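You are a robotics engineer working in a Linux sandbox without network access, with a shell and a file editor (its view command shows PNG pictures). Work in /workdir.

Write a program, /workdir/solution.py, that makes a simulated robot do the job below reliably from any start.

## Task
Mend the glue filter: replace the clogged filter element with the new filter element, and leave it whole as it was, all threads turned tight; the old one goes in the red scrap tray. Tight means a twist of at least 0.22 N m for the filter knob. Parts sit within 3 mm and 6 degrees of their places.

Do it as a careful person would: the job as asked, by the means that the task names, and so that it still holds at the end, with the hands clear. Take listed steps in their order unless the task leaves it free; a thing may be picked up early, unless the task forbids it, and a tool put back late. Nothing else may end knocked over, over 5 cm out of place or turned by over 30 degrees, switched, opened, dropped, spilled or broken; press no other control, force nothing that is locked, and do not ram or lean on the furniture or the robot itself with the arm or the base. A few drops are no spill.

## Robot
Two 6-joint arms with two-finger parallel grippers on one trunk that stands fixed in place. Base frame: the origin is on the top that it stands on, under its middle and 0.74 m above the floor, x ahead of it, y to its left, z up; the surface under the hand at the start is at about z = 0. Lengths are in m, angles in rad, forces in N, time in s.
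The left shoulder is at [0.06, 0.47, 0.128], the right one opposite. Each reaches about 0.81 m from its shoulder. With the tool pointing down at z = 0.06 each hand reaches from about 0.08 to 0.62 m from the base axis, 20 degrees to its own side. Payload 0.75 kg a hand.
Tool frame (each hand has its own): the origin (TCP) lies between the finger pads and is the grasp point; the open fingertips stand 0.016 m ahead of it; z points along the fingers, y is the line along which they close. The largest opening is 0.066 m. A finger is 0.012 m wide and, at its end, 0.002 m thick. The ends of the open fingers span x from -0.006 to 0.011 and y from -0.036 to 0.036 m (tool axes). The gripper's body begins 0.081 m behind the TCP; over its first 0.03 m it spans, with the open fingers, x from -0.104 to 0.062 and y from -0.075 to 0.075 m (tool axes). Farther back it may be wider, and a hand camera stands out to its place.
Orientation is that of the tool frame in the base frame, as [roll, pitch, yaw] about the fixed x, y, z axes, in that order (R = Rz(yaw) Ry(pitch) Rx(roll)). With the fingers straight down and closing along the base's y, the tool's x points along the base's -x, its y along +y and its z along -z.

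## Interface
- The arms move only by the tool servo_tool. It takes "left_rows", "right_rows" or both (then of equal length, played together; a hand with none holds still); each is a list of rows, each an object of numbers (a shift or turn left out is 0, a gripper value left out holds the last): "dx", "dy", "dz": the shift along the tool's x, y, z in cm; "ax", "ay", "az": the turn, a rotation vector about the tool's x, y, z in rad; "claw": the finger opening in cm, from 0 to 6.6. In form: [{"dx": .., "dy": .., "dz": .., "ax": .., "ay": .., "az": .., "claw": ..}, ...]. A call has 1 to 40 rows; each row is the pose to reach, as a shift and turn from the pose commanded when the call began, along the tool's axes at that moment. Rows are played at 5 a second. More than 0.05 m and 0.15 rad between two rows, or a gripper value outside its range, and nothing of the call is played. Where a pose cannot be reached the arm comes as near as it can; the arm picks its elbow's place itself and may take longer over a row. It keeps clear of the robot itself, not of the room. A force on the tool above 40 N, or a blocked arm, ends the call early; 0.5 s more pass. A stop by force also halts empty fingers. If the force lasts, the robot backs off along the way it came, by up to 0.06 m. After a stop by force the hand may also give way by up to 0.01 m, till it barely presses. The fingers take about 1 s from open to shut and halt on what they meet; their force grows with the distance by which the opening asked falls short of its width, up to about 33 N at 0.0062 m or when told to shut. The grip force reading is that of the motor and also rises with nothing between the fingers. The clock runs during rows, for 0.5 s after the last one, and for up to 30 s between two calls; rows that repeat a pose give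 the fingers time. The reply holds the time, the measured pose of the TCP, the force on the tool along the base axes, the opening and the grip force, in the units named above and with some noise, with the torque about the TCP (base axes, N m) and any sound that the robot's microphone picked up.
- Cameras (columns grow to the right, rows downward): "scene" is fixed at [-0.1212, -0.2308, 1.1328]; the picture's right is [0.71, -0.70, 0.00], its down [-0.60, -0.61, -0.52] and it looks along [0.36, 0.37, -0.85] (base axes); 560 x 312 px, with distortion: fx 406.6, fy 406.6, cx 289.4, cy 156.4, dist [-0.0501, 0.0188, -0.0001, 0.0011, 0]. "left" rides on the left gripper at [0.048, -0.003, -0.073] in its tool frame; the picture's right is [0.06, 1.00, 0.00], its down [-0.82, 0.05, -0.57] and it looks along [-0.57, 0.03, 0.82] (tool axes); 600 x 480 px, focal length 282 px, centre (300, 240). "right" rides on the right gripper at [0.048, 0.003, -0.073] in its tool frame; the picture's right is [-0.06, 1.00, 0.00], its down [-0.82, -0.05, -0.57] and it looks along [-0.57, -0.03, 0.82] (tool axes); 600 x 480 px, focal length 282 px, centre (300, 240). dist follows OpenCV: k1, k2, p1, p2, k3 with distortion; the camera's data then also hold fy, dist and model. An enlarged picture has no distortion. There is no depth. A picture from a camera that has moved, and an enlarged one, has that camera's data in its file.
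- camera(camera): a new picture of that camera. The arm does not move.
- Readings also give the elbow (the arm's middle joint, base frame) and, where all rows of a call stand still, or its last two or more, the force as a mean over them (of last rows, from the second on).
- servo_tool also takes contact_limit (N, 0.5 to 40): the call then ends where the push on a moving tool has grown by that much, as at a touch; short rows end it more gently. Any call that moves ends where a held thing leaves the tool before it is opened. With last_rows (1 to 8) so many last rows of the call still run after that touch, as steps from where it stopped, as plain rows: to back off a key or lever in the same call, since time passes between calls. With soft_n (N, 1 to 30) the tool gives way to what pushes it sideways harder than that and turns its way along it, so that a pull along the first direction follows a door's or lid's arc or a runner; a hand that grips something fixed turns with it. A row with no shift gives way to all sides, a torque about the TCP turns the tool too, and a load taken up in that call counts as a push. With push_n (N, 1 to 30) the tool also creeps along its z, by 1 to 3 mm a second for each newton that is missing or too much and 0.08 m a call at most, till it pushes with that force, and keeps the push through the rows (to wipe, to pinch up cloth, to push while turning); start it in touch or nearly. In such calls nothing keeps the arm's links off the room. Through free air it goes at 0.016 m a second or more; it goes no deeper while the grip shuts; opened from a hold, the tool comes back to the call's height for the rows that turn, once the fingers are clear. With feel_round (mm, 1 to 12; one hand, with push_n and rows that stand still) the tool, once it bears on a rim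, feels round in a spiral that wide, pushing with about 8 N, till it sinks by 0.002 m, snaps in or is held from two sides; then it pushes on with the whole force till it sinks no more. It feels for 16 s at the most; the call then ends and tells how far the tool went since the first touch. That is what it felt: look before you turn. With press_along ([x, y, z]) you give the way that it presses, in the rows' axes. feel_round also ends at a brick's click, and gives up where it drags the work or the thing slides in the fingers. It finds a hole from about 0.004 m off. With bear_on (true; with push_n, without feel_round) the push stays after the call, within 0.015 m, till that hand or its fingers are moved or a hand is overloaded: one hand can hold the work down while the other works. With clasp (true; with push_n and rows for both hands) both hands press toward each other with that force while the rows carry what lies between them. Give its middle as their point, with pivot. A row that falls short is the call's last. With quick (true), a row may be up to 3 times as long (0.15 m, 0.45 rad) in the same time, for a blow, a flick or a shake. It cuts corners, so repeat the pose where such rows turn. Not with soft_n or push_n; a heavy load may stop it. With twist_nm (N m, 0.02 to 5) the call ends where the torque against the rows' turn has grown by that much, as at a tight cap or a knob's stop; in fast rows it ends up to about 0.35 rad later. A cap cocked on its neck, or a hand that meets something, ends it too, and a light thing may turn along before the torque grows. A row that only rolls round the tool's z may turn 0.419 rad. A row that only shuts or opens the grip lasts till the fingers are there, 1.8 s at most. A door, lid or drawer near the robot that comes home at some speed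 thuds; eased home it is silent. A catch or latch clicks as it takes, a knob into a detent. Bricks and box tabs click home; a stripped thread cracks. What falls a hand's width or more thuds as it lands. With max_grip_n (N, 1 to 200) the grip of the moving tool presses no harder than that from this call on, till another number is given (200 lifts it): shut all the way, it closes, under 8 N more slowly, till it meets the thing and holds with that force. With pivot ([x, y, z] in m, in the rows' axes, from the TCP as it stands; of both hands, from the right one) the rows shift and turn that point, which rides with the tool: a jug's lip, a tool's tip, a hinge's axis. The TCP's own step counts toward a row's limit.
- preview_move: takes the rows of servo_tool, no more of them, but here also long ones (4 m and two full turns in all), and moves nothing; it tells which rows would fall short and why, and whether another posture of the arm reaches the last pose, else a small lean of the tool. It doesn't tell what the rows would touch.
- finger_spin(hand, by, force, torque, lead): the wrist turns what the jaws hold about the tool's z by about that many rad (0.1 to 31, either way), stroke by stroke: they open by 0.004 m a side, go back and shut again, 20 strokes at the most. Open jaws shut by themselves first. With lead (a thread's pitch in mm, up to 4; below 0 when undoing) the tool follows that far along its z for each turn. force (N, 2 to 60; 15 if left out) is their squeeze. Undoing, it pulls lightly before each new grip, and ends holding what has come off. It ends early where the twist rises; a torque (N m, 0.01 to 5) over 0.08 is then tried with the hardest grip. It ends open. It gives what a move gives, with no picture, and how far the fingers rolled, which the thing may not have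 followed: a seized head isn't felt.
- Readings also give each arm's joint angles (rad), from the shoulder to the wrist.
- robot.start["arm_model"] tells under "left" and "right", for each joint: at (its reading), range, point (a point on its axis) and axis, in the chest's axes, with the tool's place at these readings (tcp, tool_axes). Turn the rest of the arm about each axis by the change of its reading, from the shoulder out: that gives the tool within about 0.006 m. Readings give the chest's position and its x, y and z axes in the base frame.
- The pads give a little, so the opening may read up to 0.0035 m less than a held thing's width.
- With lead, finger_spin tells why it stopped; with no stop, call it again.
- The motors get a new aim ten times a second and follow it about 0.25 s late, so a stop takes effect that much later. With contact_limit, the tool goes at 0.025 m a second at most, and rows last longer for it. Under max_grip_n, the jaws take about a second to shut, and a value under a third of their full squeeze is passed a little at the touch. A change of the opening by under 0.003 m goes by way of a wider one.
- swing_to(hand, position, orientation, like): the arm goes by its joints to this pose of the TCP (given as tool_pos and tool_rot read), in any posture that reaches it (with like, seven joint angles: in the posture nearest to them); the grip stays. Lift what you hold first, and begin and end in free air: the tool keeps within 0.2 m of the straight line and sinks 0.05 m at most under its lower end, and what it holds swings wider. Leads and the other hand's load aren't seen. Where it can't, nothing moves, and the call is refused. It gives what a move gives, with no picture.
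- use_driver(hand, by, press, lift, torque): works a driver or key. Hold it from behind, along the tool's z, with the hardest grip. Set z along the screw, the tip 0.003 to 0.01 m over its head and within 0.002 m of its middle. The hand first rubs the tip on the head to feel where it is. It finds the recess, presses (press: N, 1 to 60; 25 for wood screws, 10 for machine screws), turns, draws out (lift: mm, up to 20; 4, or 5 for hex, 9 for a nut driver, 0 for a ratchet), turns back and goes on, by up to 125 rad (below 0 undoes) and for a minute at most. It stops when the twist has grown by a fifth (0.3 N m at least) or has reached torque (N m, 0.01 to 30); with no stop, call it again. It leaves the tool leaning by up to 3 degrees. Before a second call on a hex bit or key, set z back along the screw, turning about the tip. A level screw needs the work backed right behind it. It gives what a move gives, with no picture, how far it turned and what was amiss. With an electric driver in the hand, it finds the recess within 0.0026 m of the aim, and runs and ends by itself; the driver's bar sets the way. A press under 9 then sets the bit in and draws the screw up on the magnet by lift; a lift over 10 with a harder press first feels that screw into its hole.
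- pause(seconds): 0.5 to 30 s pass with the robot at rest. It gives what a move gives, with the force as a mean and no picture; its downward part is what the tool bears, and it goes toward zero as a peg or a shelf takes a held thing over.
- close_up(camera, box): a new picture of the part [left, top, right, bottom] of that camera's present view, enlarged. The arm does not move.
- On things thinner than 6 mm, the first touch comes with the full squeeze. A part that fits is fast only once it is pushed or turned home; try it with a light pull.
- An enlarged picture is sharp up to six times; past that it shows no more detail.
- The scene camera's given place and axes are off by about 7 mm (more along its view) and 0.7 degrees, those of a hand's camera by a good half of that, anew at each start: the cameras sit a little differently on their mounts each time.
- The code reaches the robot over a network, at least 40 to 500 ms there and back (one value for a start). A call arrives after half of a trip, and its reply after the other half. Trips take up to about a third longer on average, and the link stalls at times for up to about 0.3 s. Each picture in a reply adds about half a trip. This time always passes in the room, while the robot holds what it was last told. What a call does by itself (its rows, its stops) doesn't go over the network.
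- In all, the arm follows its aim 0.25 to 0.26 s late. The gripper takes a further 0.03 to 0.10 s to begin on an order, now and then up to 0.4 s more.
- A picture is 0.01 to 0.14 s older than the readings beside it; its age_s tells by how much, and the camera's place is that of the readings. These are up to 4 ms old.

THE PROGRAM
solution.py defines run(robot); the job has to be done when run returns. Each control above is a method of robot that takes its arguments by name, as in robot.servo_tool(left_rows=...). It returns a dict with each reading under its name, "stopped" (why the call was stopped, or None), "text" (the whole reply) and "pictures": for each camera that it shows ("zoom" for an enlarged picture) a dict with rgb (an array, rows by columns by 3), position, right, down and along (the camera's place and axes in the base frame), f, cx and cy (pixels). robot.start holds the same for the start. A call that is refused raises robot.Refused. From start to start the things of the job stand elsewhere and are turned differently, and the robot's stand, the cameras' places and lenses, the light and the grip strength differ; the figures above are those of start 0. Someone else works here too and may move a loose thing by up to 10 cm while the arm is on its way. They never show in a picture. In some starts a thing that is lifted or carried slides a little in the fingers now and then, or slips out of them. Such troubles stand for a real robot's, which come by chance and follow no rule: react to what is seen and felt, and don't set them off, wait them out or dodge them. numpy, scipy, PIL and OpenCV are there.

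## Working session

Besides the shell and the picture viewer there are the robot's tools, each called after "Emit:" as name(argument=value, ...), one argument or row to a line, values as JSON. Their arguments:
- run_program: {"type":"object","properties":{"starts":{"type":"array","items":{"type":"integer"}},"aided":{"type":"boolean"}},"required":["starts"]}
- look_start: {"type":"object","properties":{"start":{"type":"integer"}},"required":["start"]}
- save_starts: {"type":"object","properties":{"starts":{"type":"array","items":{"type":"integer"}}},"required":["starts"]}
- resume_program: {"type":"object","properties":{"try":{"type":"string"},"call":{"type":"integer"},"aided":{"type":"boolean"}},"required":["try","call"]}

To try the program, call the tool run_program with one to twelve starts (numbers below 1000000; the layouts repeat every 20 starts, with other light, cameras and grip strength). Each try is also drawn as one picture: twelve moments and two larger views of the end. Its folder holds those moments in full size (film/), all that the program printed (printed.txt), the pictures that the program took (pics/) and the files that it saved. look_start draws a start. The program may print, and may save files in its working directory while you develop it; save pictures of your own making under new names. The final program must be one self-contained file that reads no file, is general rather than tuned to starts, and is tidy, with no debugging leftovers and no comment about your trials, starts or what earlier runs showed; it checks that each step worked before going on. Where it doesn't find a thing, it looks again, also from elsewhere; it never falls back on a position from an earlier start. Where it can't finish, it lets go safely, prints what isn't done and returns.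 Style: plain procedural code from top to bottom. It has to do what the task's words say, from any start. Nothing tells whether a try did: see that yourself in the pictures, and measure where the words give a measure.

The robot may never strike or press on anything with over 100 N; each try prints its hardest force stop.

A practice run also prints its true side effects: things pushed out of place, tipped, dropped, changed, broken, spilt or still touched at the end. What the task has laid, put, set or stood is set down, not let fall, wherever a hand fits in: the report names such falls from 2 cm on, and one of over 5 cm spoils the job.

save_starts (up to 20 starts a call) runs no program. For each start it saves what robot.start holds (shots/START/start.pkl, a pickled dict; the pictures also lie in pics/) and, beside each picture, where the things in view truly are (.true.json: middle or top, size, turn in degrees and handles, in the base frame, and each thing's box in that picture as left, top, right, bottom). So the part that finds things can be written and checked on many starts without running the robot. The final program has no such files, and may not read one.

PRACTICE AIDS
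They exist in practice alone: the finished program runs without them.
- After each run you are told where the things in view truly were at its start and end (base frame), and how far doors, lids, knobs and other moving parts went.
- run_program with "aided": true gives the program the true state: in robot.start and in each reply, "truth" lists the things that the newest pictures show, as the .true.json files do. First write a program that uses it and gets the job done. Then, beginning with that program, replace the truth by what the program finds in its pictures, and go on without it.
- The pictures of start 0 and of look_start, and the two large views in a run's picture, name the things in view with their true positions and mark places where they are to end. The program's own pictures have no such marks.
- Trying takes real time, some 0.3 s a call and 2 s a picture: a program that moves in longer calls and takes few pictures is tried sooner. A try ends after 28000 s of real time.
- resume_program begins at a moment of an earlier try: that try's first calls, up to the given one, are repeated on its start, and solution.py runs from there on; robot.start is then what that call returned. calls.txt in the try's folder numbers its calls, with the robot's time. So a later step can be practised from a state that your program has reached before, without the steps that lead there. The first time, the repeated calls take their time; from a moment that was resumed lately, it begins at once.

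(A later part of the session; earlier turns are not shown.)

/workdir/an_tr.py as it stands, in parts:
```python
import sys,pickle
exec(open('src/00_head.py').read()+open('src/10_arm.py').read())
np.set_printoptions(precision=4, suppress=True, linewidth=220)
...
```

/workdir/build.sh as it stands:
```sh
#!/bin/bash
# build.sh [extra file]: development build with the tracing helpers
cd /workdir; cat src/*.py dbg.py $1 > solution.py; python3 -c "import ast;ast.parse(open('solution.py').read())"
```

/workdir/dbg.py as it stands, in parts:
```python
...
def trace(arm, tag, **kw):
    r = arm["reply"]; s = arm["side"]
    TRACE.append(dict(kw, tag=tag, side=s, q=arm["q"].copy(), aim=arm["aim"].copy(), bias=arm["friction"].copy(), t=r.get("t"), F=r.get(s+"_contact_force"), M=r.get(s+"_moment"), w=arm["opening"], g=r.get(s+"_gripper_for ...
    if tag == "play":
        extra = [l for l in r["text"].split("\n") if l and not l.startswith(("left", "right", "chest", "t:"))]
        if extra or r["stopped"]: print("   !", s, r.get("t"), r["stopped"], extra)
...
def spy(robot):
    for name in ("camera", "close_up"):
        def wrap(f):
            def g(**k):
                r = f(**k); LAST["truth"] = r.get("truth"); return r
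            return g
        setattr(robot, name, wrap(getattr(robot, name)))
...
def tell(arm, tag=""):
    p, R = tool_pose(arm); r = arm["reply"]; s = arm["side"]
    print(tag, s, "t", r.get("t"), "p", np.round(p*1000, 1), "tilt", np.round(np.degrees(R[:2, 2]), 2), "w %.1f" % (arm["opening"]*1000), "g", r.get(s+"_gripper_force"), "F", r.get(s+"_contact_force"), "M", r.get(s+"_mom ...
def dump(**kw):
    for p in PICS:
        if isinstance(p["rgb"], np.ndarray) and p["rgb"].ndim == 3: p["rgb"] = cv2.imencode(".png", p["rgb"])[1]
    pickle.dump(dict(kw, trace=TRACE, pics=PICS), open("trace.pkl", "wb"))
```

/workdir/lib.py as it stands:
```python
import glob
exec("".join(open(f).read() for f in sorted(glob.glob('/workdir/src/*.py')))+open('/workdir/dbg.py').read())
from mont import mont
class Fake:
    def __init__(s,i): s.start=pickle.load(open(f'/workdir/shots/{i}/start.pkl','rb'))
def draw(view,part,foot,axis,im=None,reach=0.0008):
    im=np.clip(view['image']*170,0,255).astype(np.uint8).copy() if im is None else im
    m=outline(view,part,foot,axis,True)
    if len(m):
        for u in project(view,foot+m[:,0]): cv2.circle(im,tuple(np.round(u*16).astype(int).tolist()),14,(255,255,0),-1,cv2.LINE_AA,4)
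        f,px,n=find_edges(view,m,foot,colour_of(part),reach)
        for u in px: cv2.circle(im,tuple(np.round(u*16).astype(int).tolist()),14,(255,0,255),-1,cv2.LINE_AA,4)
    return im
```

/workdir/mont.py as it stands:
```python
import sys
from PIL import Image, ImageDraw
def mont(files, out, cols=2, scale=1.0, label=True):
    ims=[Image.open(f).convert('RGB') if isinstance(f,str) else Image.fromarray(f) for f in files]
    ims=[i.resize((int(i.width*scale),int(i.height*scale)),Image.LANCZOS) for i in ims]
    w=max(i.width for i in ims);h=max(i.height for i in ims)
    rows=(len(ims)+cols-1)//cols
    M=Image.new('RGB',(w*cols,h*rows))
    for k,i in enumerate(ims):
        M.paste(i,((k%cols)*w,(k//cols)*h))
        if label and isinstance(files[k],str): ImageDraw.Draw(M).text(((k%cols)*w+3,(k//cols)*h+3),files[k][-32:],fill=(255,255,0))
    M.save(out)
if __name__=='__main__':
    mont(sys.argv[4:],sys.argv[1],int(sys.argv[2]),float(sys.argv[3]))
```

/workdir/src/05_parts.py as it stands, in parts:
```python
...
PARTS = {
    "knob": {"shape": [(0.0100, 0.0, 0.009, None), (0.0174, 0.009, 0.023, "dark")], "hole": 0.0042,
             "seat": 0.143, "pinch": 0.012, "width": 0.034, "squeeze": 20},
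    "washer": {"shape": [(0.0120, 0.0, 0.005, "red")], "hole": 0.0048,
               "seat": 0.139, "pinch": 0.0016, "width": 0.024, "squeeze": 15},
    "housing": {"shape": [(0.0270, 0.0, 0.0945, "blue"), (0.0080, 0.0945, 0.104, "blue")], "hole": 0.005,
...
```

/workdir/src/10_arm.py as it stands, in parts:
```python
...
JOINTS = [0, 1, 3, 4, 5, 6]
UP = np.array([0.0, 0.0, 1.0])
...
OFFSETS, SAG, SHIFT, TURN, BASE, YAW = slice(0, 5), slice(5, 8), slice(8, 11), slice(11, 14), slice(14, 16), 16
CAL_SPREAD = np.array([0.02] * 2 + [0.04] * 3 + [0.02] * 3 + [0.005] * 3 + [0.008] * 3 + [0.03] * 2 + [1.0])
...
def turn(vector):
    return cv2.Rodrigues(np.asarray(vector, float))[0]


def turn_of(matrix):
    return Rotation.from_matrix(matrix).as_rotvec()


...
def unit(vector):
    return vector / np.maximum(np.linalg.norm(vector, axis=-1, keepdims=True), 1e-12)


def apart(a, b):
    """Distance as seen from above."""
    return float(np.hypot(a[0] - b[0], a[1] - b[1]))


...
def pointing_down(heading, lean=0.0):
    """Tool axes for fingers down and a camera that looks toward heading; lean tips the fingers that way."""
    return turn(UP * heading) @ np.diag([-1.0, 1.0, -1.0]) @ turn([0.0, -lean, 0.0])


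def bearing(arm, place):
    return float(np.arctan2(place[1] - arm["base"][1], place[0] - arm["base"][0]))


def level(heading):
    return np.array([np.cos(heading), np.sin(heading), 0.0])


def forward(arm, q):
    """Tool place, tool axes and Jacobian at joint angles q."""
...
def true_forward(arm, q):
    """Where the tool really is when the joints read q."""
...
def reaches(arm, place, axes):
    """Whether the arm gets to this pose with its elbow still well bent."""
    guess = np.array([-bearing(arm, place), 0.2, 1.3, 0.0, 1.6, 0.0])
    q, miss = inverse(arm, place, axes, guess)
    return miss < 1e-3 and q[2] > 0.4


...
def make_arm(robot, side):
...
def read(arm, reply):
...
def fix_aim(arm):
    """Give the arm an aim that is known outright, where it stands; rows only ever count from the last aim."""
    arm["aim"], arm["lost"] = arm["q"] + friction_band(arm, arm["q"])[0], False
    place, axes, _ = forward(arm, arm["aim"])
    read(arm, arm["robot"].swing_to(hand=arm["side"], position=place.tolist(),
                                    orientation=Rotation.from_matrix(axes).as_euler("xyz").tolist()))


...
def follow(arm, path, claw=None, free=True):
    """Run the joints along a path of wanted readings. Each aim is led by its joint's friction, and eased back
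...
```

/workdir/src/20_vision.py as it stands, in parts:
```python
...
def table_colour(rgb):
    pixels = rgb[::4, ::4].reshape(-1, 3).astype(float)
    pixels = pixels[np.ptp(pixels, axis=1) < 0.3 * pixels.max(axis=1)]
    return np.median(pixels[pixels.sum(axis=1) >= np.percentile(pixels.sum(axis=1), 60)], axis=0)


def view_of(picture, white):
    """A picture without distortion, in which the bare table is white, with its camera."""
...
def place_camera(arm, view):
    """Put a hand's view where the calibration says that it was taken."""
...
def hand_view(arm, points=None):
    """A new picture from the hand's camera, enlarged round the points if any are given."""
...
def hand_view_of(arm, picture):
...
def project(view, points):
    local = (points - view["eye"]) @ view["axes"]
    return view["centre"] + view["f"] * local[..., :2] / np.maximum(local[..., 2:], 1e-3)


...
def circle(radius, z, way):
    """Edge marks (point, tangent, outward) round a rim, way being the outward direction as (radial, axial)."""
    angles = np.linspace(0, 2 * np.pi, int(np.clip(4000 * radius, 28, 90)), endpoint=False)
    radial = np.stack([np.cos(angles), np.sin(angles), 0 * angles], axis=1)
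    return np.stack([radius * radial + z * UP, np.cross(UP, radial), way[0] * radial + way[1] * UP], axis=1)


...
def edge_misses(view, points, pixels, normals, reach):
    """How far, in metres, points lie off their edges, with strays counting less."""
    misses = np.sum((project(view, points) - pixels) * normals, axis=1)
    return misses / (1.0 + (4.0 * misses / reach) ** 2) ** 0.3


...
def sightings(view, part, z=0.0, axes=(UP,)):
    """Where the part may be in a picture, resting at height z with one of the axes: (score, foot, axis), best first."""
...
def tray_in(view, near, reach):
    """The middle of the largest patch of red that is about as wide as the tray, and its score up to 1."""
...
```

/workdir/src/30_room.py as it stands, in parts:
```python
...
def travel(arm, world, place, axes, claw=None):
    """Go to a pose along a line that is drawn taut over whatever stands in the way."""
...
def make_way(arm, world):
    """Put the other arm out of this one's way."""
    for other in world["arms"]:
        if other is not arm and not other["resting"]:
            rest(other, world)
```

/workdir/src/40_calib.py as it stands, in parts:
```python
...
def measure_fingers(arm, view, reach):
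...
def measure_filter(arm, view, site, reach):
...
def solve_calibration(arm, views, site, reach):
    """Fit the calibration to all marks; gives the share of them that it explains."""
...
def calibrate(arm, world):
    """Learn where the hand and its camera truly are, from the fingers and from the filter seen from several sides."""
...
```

```bash
cd /workdir && python3 - <<'E'
s=open('src/10_arm.py').read()
s=s.replace('''    guess = np.array([-bearing(arm, place), 0.2, 1.3, 0.0, 1.6, 0.0])
''','''    guess = np.array([bearing(arm, place) * arm["axes"][0, 2], 0.2, 1.3, 0.0, 1.5, 0.0])
    _, unrolled, jac = forward(arm, guess)
    guess[5] = turn_of(axes @ unrolled.T) @ jac[3:, 5]
''')
open('src/10_arm.py','w').write(s)
E
cat >> lib.py <<'E'
def load(run):
    d=pickle.load(open(glob.glob(f'/workdir/runs/{run}/trace.pkl')[0],'rb'))
    for p in d['pics']: p['rgb']=cv2.imdecode(p['rgb'],1)
    return d
def arms_of(run):
    F=Fake(0); n=int(run.split('start')[1]); import json
    if not os.path.exists(f'/workdir/shots/{n}'): return load(run)['arms']
    F=Fake(n); return {s:make_arm(F,s) for s in ('left','right')}
def revive(a,p,cal=None):
    a['q']=p['q']; a['opening']=p['opening']; a['cal']=(p['cal'] if cal is None else cal).copy(); return hand_view_of(a,p)
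def show(v): return np.clip(v['image']*170,0,255).astype(np.uint8).copy()
def dots(im,px,col,r=14):
    for u in px: cv2.circle(im,tuple(np.round(np.clip(u,-99,999)*16).astype(int).tolist()),r,col,-1,cv2.LINE_AA,4)
E
cat > t_cal.py <<'E'
from lib import *
import sys
ims=[]
for run,side in (('014_start0','left'),('014_start9','left'),('014_start12','left'),('014_start17','left')):
    d=load(run); a=arms_of(run)[side]; site=d['site']; P=[p for p in d['pics'] if p['side']==side]
    n={'014_start9':7}.get(run,8); cal=P[-1]['cal']; V=[revive(a,p,cal) for p in P[:n]]
    for reach in (0.002,0.001):
        measure_fingers(a,V[0],reach)
        for v in V[1:]: measure_filter(a,v,site,reach)
        solve_calibration(a,V,site,reach)
    print(run,np.round(a['cal']*1e3,1))
    for v in V:
        fr={"tool":v["tool"],"stack":(site,np.eye(3)),"plate":(site,turn(UP*a['cal'][YAW]))}; im=show(v); s=''
        for f,pts,px,nn,_ in v['marks']:
            X=fr[f][0]+pts@fr[f][1].T; e=np.sum((project(v,X)-px)*nn,1)*1e3
            s+=' | %s n=%d '%(f,len(e))+(str(np.round(e,2)) if f=='plate' else 'mean %.2f sd %.2f'%(e.mean(),e.std()) if len(e) else '')
            dots(im,project(v,X),(255,255,0)); dots(im,px,(255,0,255))
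        print(s); ims.append(im)
mont(ims[:8]+ims[15:19],'v/a.png',4,0.8)
E
python3 t_cal.py
```

```text
014_start0 [  -3.5   -0.1   38.7   13.2   -2.5    3.4  -11.2    1.1    2.2   -1.1    1.5   -1.5    3.1   -8.3   10.1   -1.5 1556.9]
 | tool n=48 mean -0.01 sd 0.10
 | stack n=127 mean 0.26 sd 0.21 | stack n=28 mean -0.17 sd 0.20 | plate n=6 [-0.13  0.03  0.   -0.11 -0.03 -0.08]
 | stack n=113 mean 0.17 sd 0.14 | stack n=28 mean 0.05 sd 0.06 | plate n=8 [-0.01 -0.08  0.12 -0.12  0.06  0.01  0.15 -0.03]
 | stack n=88 mean 0.18 sd 0.28 | stack n=28 mean 0.09 sd 0.29 | plate n=6 [-0.22  0.01 -0.17 -0.05 -0.09 -0.07]
 | stack n=121 mean 0.19 sd 0.28 | stack n=28 mean 0.01 sd 0.43 | plate n=6 [0.01 0.13 0.15 0.1  0.02 0.16]
 | stack n=96 mean 0.11 sd 0.34 | stack n=28 mean 0.08 sd 0.33 | plate n=6 [-0.05  0.31  0.18  0.17  0.1   0.09]
 | stack n=143 mean -0.08 sd 0.22 | stack n=0  | plate n=6 [-0.09  0.19 -0.14  0.13 -0.08  0.18]
 | stack n=95 mean 0.11 sd 0.11 | stack n=0  | plate n=4 [-0.22 -0.21 -0.16 -0.07]
014_start9 [   2.3    5.9   21.8  -17.9  -10.9   -4.3    3.5    7.3    6.2    0.1   -2.7   -9.    -0.6   -4.    14.4    5.2 1566.5]
 | tool n=48 mean -0.03 sd 0.06
 | stack n=127 mean 0.15 sd 0.30 | stack n=0  | plate n=6 [ 0.23 -0.07 -0.14  0.21 -0.12  0.14]
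 | stack n=120 mean 0.03 sd 0.16 | stack n=28 mean 0.11 sd 0.29 | plate n=4 [0.15 0.23 0.21 0.47]
 | stack n=118 mean 0.14 sd 0.17 | stack n=28 mean 0.09 sd 0.13 | plate n=6 [ 0.1  -0.37 -0.13 -0.2  -0.04 -0.06]
 | stack n=123 mean 0.15 sd 0.42 | stack n=28 mean 0.07 sd 0.56 | plate n=6 [ 0.66  0.27 -0.34 -0.1  -0.43 -0.06]
 | stack n=143 mean -0.18 sd 0.37 | stack n=0  | plate n=6 [ 0.53  0.01  0.05  0.15  0.08 -0.11]
 | stack n=99 mean 0.06 sd 0.15 | stack n=0  | plate n=6 [-0.82  0.24  0.14 -0.05  0.17 -0.09]
014_start12 [  12.8   -4.7  -13.4  -30.3   36.8   -5.    14.5   -1.    -6.6    4.6    5.1   -8.2   -3.    -2.1   -0.9   38.  1577.6]
 | tool n=45 mean -0.01 sd 0.11
 | stack n=127 mean 0.35 sd 0.32 | stack n=28 mean -0.34 sd 0.35 | plate n=4 [-0.02  0.52  0.03  0.37]
 | stack n=96 mean 0.12 sd 0.18 | stack n=28 mean -0.04 sd 0.35 | plate n=8 [ 0.02  0.38  0.07  0.38 -0.09  0.22 -0.3   0.22]
 | stack n=80 mean 0.23 sd 0.35 | stack n=26 mean 0.00 sd 0.54 | plate n=6 [ 0.6   0.12  0.16 -0.08  0.01  0.14]
 | stack n=115 mean 0.25 sd 0.29 | stack n=28 mean -0.09 sd 0.68 | plate n=6 [ 0.47 -0.01 -0.07 -0.23  0.02 -0.1 ]
 | stack n=90 mean 0.29 sd 0.52 | stack n=28 mean -0.00 sd 0.71 | plate n=6 [ 0.46 -0.1  -0.18 -0.28 -0.28 -0.2 ]
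 | stack n=142 mean -0.03 sd 0.40 | stack n=0  | plate n=6 [ 0.42 -0.17  0.03 -0.05  0.11 -0.18]
 | stack n=94 mean 0.07 sd 0.27 | stack n=0  | plate n=6 [-3.71  2.31  0.56  0.23  0.5   0.02]
014_start17 [  -6.3    3.5   57.   -31.8  -18.4   -4.3    2.2   -3.    -1.     1.9   -2.1    9.7    4.7   -5.1   17.8    8.6 1550.7]
 | tool n=48 mean -0.00 sd 0.07
 | stack n=127 mean 0.26 sd 0.21 | stack n=28 mean -0.11 sd 0.10 | plate n=6 [ 0.07  0.09  0.16  0.05  0.12 -0.02]
 | stack n=106 mean 0.13 sd 0.32 | stack n=28 mean 0.03 sd 0.37 | plate n=8 [-0.11  0.06 -0.14 -0.05  0.09  0.17  0.07  0.09]
 | stack n=79 mean 0.20 sd 0.18 | stack n=27 mean 0.11 sd 0.13 | plate n=6 [ 0.79  0.05 -0.09 -0.03 -0.09  0.02]
 | stack n=122 mean 0.18 sd 0.17 | stack n=28 mean 0.02 sd 0.38 | plate n=6 [ 0.03  0.04  0.01 -0.04  0.05  0.04]
 | stack n=91 mean 0.21 sd 0.17 | stack n=28 mean 0.08 sd 0.12 | plate n=6 [-0.25  0.07 -0.1  -0.12 -0.24 -0.1 ]
 | stack n=142 mean -0.05 sd 0.24 | stack n=0  | plate n=6 [ 0.12 -0.01  0.06  0.06  0.05 -0.03]
 | stack n=98 mean 0.07 sd 0.16 | stack n=0  | plate n=4 [0.02 0.04 0.01 0.01]
```

View /workdir/v/a.png

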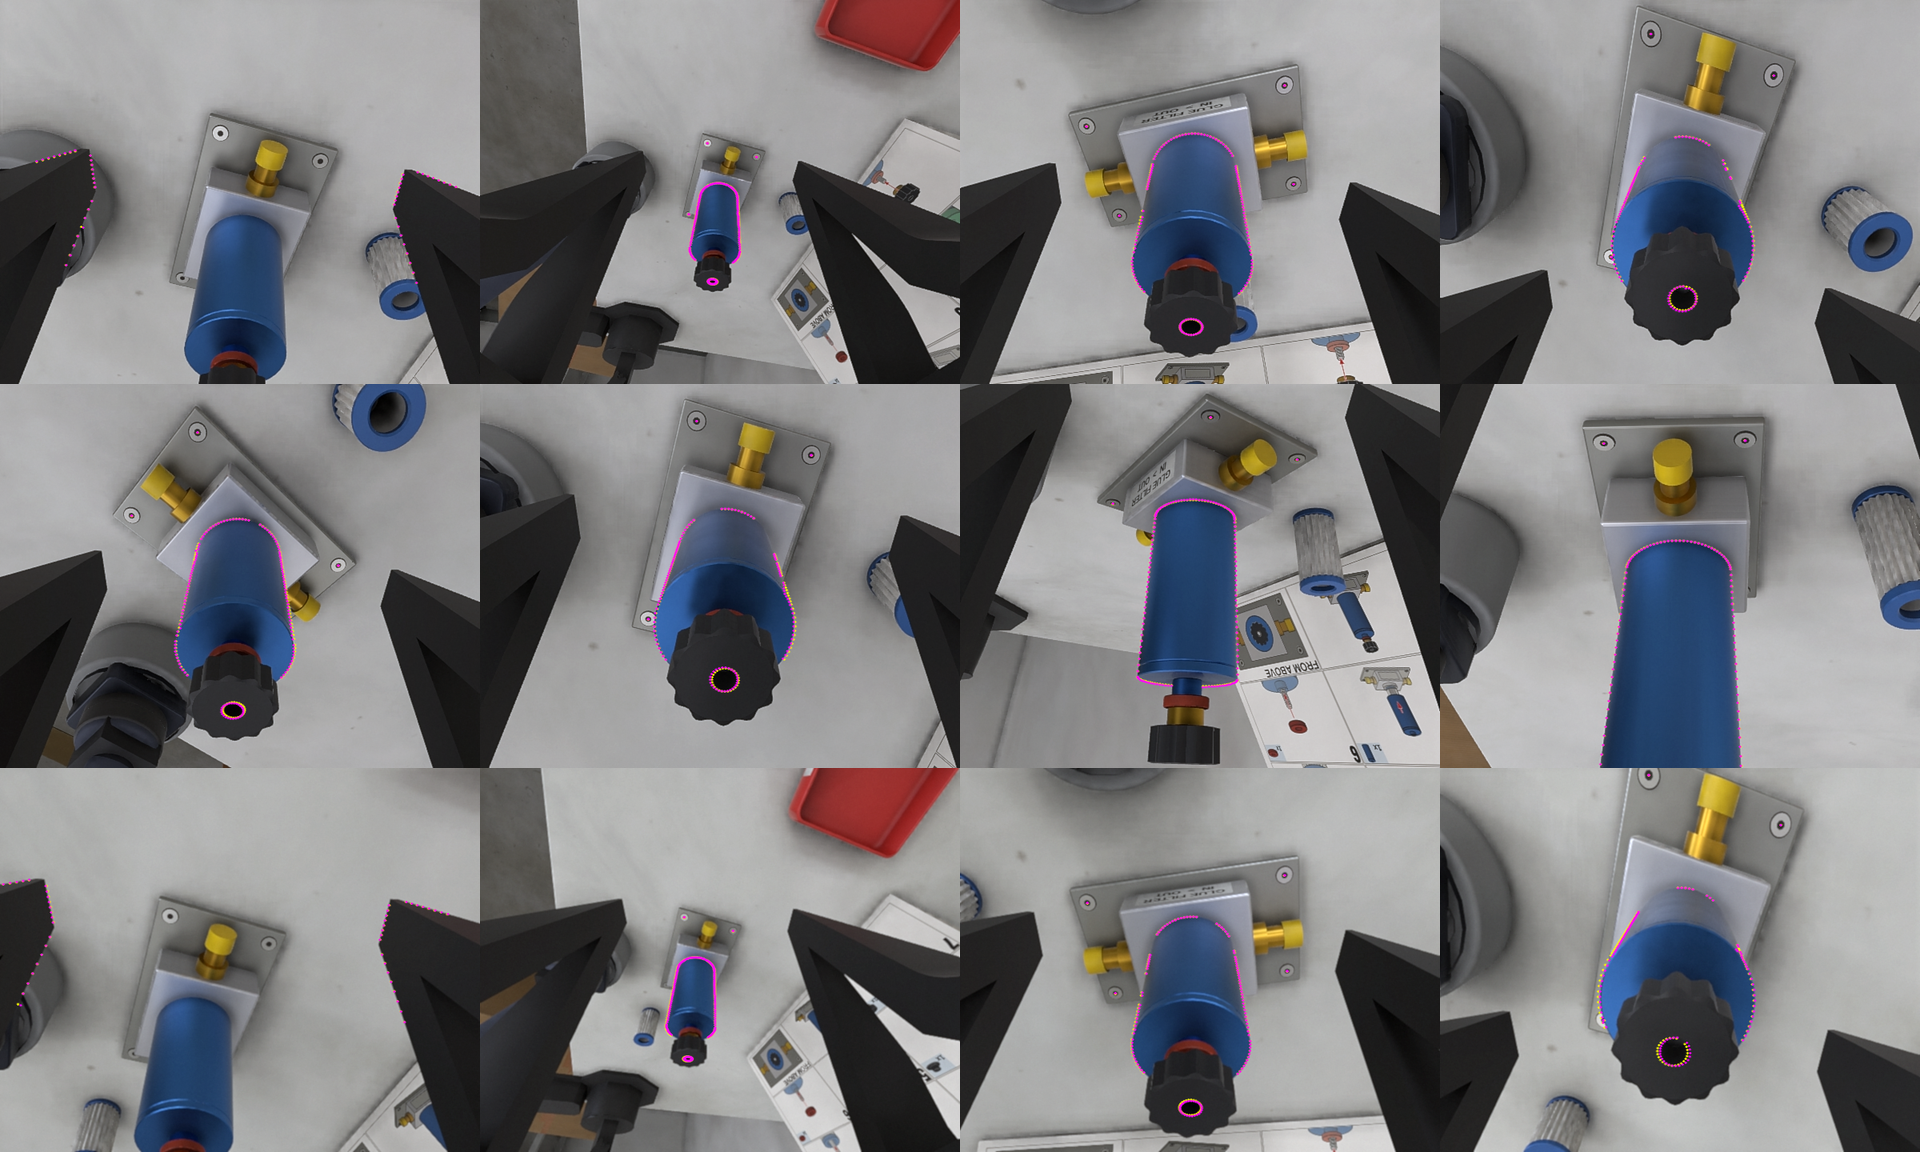

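```bash
cd /workdir && cat > e2.py <<'E'

def run(robot):
    spy(robot)
    arms=[make_arm(robot,s) for s in ("left","right")]
    scene=view_of(robot.start["pictures"]["scene"],table_colour(robot.start["pictures"]["scene"]["rgb"]))
    site=sightings(scene,PARTS["housing"],0.035)[0][1]*[1,1,0]
    parts={n:dict(p,foot=site+p["seat"]*UP,axis=UP,state="on rod") for n,p in PARTS.items()}
    parts["new element"].update(foot=sightings(scene,PARTS["new element"])[0][1],state="on table")
    world=dict(arms=arms,site=site,yaw=np.pi/2,tray=tray_in(scene,site,0.6)[1],parts=parts)
    for a in arms: fix_aim(a); a["resting"]=False
    rng=np.random.default_rng(1)
    try:
        a=min(arms,key=lambda a:apart(a["base"],site))
        make_way(a,world); calibrate(a,world); tell(a,"cal done")
        D=pointing_down(bearing(a,site)); p=site+0.21*UP-0.02*level(bearing(a,site))
        travel(a,world,p,D); q0=a["q"].copy()
        corners = [site + 0.095 * level(k) for k in np.arange(8) * np.pi / 4] + [site + 0.166 * UP + 0.035 * level(k) for k in range(6)]
        for k in range(24):
            w=rng.choice([-1,1],6)
            follow(a,[q0-w*s*0.02 for s in (0.5,1,1,0.7,0.3,0)]); hand_view(a,corners); PICS[-1]["ways"]=w
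    finally: dump(site=site)
E
./build.sh e2.py
```

```text
(no output)
```

Emit:
run_program(
  starts=[12,17],
  aided=true,
)

```text
start 12: the program ran to its end; ended at 130 s after 67 calls; force stops 0; side effects: none; picture: runs/015_start12/film.png
truly, at the start (base frame, m): new filter element middle [0.098, -0.131, 0.03], turned 96.0 degrees; filter housing middle [0.148, 0.02, 0.087], turned -90.0 degrees; filter knob middle [0.148, 0.02, 0.155], turned -90.0 degrees; red scrap tray top [0.248, 0.3, 0.004], turned -90.0 degrees; red scrap tray middle [0.248, 0.3, 0.018], turned -90.0 degrees; leaflet middle [0.44, -0.019, 0.133], turned -94.0 degrees
truly, at the end (base frame, m): new filter element middle [0.098, -0.131, 0.03], turned 96.0 degrees; filter housing middle [0.148, 0.02, 0.087], turned -90.0 degrees; fibre washer middle [0.148, 0.02, 0.141], turned -90.0 degrees; filter knob middle [0.148, 0.02, 0.155], turned -90.0 degrees; leaflet middle [0.44, -0.019, 0.133], turned -94.0 degrees; red scrap tray middle [0.248, 0.3, 0.018], turned -90.0 degrees
left cal [  10.8   -2.3  -13.   -31.4   37.2   -2.     7.1   -0.5   -6.7    4.7    5.1   -7.4   -1.8   -2.1   -0.5   37.5 1578.7] 0.9877300613496932 7
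cal done left t 44.4 p [173.9 258.5 118.9] tilt [-0.05  3.41] w 66.1 g 0.0 F [0.7, 0.4, -0.8] M [0.1, 0.05, -0.06]

start 17: the program ran to its end; ended at 124 s after 67 calls; force stops 0; side effects: none; picture: runs/015_start17/film.png
truly, at the start (base frame, m): new filter element middle [0.09, -0.184, 0.03], turned -88.0 degrees; filter housing middle [0.148, -0.03, 0.087], turned -90.0 degrees; filter knob middle [0.148, -0.03, 0.155], turned -90.0 degrees; red scrap tray top [0.248, 0.25, 0.004], turned -90.0 degrees; leaflet middle [0.393, -0.114, 0.133], turned -99.0 degrees; red scrap tray middle [0.248, 0.25, 0.018], turned -90.0 degrees
truly, at the end (base frame, m): new filter element middle [0.09, -0.184, 0.03], turned -88.0 degrees; filter housing middle [0.148, -0.03, 0.087], turned -90.0 degrees; filter knob middle [0.148, -0.03, 0.155], turned -90.0 degrees; red scrap tray top [0.248, 0.25, 0.004], turned -90.0 degrees; leaflet middle [0.393, -0.114, 0.133], turned -99.0 degrees; red scrap tray middle [0.248, 0.25, 0.018], turned -90.0 degrees
right cal [  12.6   -5.6 -107.9   -4.9  -19.4   -3.9  -20.7   -1.4   -3.6   -5.1    7.3    4.4    6.1   -3.5   -5.8    9.5 1531.4] 0.9902723735408561 7
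cal done right t 45.2 p [  60.6 -200.4  120.1] tilt [-1.55 -2.37] w 66.0 g 0.1 F [0.4, 1.4, 0.7] M [-0.15, 0.02, 0.02]
```

```bash
cd /workdir && cat > t_play.py <<'E'
from lib import *
for run in ('015_start12','015_start17'):
    d=load(run); site=d['site']; P=[p for p in d['pics'] if 'ways' in p]; a=arms_of(run)[P[0]['side']]; E=[];W=[];Q=[]
    for p in P:
        v=revive(a,p); measure_filter(a,v,site,0.002)
        fr={"stack":(site,np.eye(3)),"plate":(site,turn(UP*a['cal'][YAW]))}; c=site+0.16*UP
        def res(x):
            return np.concatenate([edge_misses(v,(fr[f][0]+pts@fr[f][1].T-c)@turn(x[3:]).T+c+x[:3],px,nn,0.002)/db for f,pts,px,nn,db in v['marks']]+[x/np.r_[.005,.005,.005,.01,.01,.01]])
        x=least_squares(res,np.zeros(6),x_scale=1e-3).x; E.append(x*1e3); W.append(p['ways']); Q.append(p['q'])
    E=np.array(E);W=np.c_[W,np.ones(len(W))]; C=np.linalg.lstsq(W,E,rcond=None)[0]
    print(run,'sd',E.std(0),'left',(E-W@C).std(0)); print(np.round(C,2)); print(np.round(true_forward(a,a['q'])[2],2).T); print('q sd',np.std(Q,0)*1e3)
E
python3 t_play.py
```

```text
015_start12 sd [0.0876 0.1614 0.1465 0.3585 0.4987 1.1024] left [0.072  0.13   0.1132 0.3077 0.4235 0.9286]
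[[-0.02  0.01  0.06 -0.11  0.08 -0.25]
 [-0.01  0.04  0.02 -0.05  0.12 -0.29]
 [-0.04 -0.02 -0.04  0.11 -0.11  0.24]
 [ 0.    0.    0.05 -0.02  0.    0.03]
 [-0.02  0.02  0.03 -0.07  0.01 -0.05]
 [ 0.    0.09  0.04 -0.09  0.22 -0.44]
 [ 0.91 -0.   -0.13  0.44  7.67 -3.78]]
[[-0.43 -0.09 -0.    0.    0.   -1.  ]
 [ 0.02 -0.08 -0.44  0.98  0.21  0.  ]
 [-0.04  0.19 -0.3   0.98  0.21 -0.  ]
 [-0.2  -0.04 -0.   -0.21  0.98 -0.03]
 [-0.04  0.2  -0.    0.98  0.21  0.  ]
 [ 0.   -0.    0.   -0.    0.    1.  ]]
q sd [1.9234 2.9925 3.1096 1.6563 2.4082 2.0879]
015_start17 sd [0.1013 0.1339 0.097  0.2148 0.2113 0.2574] left [0.0768 0.1185 0.0884 0.1902 0.1668 0.1937]
[[ 0.02  0.04 -0.01 -0.02  0.    0.01]
 [-0.02 -0.03  0.    0.08 -0.12  0.06]
 [ 0.02 -0.03 -0.    0.04 -0.07 -0.04]
 [ 0.05 -0.02 -0.03 -0.01  0.03 -0.12]
 [ 0.02  0.03 -0.    0.    0.01  0.11]
 [ 0.01  0.01 -0.03 -0.05 -0.03 -0.05]
 [ 0.12  0.33 -0.16 -0.13  2.72  1.33]]
[[-0.41  0.1   0.    0.    0.    1.  ]
 [ 0.02  0.08 -0.43 -0.97  0.24  0.  ]
 [-0.05 -0.19 -0.3  -0.97  0.24  0.  ]
 [-0.19  0.05  0.    0.24  0.97  0.01]
 [-0.05 -0.19 -0.   -0.97  0.24  0.  ]
 [ 0.   -0.   -0.   -0.    0.   -1.  ]]
q sd [1.0129 2.3989 2.653  1.882  2.0332 1.7978]
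```

```bash
cd /workdir && cat > t_model.py <<'E'
from lib import *
import copy
SETS=[]
def prep(a,V,site):
    for reach in (0.002,0.0015):
        if V[0].get('fing'): measure_fingers(a,V[0],reach)
        for v in V[1:]: measure_filter(a,v,site,reach)
        solve_calibration(a,V,site,reach)
    SETS.append((a,V,site))
for run in ('014_start0','014_start9','014_start12','014_start17','015_start12','015_start17'):
    d=load(run); site=d['site']
    for side in ('left','right'):
        P=[p for p in d['pics'] if p['side']==side]
        if not P: continue
        cal=P[-1]['cal']; n=sum(1 for p in P if not np.array_equal(p['cal'],cal))
        if n<5: n=len(P)
        if n<7: continue
        a=arms_of(run)[side]; V=[revive(a,p,cal) for p in P[:min(n,8)]+[p for p in P if 'ways' in p][:1]]; V[0]['fing']=1; prep(a,V,site)
L=pickle.load(open('runs/004_start0/log.pkl','rb')); Z=[d for t,d in L if t=='zoom']; d14=load('014_start0')
for side in ('left','right'):
    a=arms_of('014_start0')[side]; P=[p for p in d14['pics'] if p['side']==side]; V=[revive(a,P[0],P[-1]['cal'])]; V[0]['fing']=1
    for z in Z:
        if z['hand']==side: a['q']=np.array(z[side+'_joint angles'])[JOINTS]; a['opening']=0.066; V.append(hand_view_of(a,z['pic']))
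    prep(a,V,d14['site'])
for a,V,site in SETS:
    a['robot']=None
    for v in V: v.pop('image');v.pop('tints');v.pop('open',None)
pickle.dump(SETS,open('calsets.pkl','wb')); print([(a['side'],len(V)) for a,V,s in SETS])
E
python3 t_model.py; cat > t_model2.py <<'E'
from lib import *
SETS=pickle.load(open('calsets.pkl','rb'))
X={}
for j in range(6):
    X['gain%d'%j]=0.02
    for k in 'uv': X['tilt%d%s'%(j,k)]=0.02; X['move%d%s'%(j,k)]=0.005
X.update(fsin=.02,pcos=.02,flever=.05,focal=.01,basez=.005,r5cos=.02,shz=.002,scz=.002,scx=.002,scy=.002,hr=.001,hz=.002,kz=.002,kr=.001,fy=.002,fx=.002,fz=.002)
K=list(X)
def res(a0,V,site,x):
    a=dict(a0); a['cal']=a0['cal']+x[:17]; e=dict(zip(K,x[17:])); a['axes']=a0['axes'].copy(); a['points']=a0['points'].copy()
    for j in range(6):
        ax=a0['axes'][j]; u=unit(np.cross(ax,UP if abs(ax[2])<.9 else a0['axes'][1])); w=np.cross(ax,u)
        a['axes'][j]=unit(ax+e['tilt%du'%j]*u+e['tilt%dv'%j]*w); a['points'][j]=a0['points'][j]+e['move%du'%j]*u+e['move%dv'%j]*w
    out=[]
    for v0 in V:
        v=dict(v0); q=v0['q']; lever=-forward(a0,q)[2][2]
        v['q']=q+np.array([e['gain%d'%j] for j in range(6)])*(q-V[3]['q'])+np.array([0,0,0,e['fsin']*np.sin(q[5])+e['flever']*lever[3],e['pcos']*(np.cos(q[5])-1),e['r5cos']*(np.cos(q[5])-1)])
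        v['f']=v0['f']*(1+e['focal']); place_camera(a,v)
        for k,(f,pts,px,nn,db) in enumerate(v['marks']):
            if f=='tool': P=v['tool'][0]+(pts+[e['fx'],e['fy'],e['fz']])@v['tool'][1].T
            elif f=='plate': P=site+(pts+np.c_[np.sign(pts[:,0])*e['scx'],np.sign(pts[:,1])*e['scy'],e['scz']+0*pts[:,0]])@turn(UP*a['cal'][YAW]).T+e['basez']*UP
            else:
                r=unit(pts*[1,1,0]); P=site+pts+e['basez']*UP+(r*e['hr']+np.outer(pts[:,2]>.129,UP)*e['hz']+np.outer(pts[:,2]<.0351,UP)*e['shz'] if k==0 else r*e['kr']+UP*e['kz'])
            m=np.sum((project(v,P)-px)*nn,1); out.append(m/db)
    return np.concatenate(out)
LIN=[]
for a,V,site in SETS:
    x=np.zeros(17+len(K)); r=res(a,V,site,x); J=np.array([(res(a,V,site,x+1e-5*np.eye(len(x))[i])-r)/1e-5 for i in range(len(x))]).T
    w=1/(1+(r/2)**2); LIN.append((r*w,J*w[:,None],a['cal']))
S=np.r_[CAL_SPREAD,[X[k] for k in K]]
def cost(sel):
    idx=list(range(17))+[17+K.index(k) for k in sel]; c=[];xs=[]
    for r,J,cal in LIN:
        pr=np.r_[cal[:16],0,np.zeros(len(sel))]/S[idx]
        A=np.vstack([J[:,idx],np.diag(1/S[idx])]); b=np.r_[r,pr]; x=np.linalg.lstsq(A,-b,rcond=None)[0]; c.append(np.sum((A@x+b)**2)); xs.append(x[17:])
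    return np.array(c),np.array(xs)
sel=[]; print(cost(sel)[0].round(0))
for it in range(9):
    R=sorted((cost(sel+[k])[0].sum(),k) for k in K if k not in sel); sel.append(R[0][1]); print([(k,int(c)) for c,k in R[:5]],cost(sel)[0].round(0))
print(sel); print(np.round(cost(sel)[1]*1e3,2))
E
python3 t_model2.py
```

```text
[('left', 8), ('left', 7), ('left', 7), ('left', 7), ('left', 9), ('right', 9), ('left', 24), ('right', 24)]
[ 59.  60.  88.  54. 139.  76. 155. 219.]
[('tilt0u', 658), ('tilt5v', 712), ('fy', 727), ('tilt3u', 758), ('move5v', 760)] [ 43.  35.  63.  54.  74.  60. 138. 192.]
[('hr', 577), ('fy', 597), ('move5v', 600), ('tilt5v', 612), ('fx', 617)] [ 33.  31.  51.  43.  61.  56. 119. 182.]
[('fy', 517), ('move5v', 526), ('tilt5v', 533), ('move5u', 542), ('tilt5u', 543)] [ 32.  31.  49.  36.  52.  53. 118. 147.]
[('fx', 485), ('move5u', 491), ('tilt5u', 491), ('move4v', 492), ('move2v', 494)] [ 26.  30.  48.  28.  52.  50. 105. 146.]
[('move4v', 461), ('move2v', 464), ('tilt0v', 465), ('hz', 465), ('tilt3u', 467)] [ 26.  30.  38.  28.  44.  48. 104. 143.]
[('tilt3u', 446), ('tilt4u', 450), ('tilt2v', 450), ('tilt1v', 450), ('kr', 450)] [ 26.  28.  38.  28.  43.  48. 103. 132.]
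[('tilt4u', 434), ('tilt1v', 435), ('tilt2v', 435), ('kr', 435), ('tilt1u', 435)] [ 26.  25.  38.  25.  43.  46. 103. 129.]
[('kr', 423), ('tilt0v', 424), ('hz', 425), ('shz', 426), ('move0v', 427)] [ 26.  25.  38.  25.  43.  46.  98. 124.]
[('tilt0v', 413), ('hz', 414), ('shz', 415), ('move0v', 416), ('tilt2u', 416)] [ 25.  24.  34.  24.  41.  42.  98. 124.]
['tilt0u', 'hr', 'fy', 'fx', 'move4v', 'tilt3u', 'tilt4u', 'kr', 'tilt0v']
[[-4.48 -0.17  0.14  0.67 -0.33  0.75  0.74  0.02  1.33]
 [ 8.61 -0.11 -0.04  0.53 -0.51  2.46 -2.25  0.08 -2.04]
 [11.71 -0.26 -0.3  -0.09 -0.95  3.31 -1.42 -0.05 -5.18]
 [-7.51 -0.18 -0.54  0.85 -0.5  -1.85 -1.21  0.03  1.2 ]
 [12.64 -0.23 -0.56  0.06 -0.91  1.93 -0.62 -0.05 -3.29]
 [10.99 -0.15  0.37 -0.31 -1.78 -2.67 -0.38  0.02 -3.84]
 [-2.72 -0.13  0.15  0.63 -0.77 -1.57 -0.6   0.08 -2.82]
 [-4.75 -0.12 -1.01 -0.3  -1.37 -8.2   1.27  0.07  0.58]]
```

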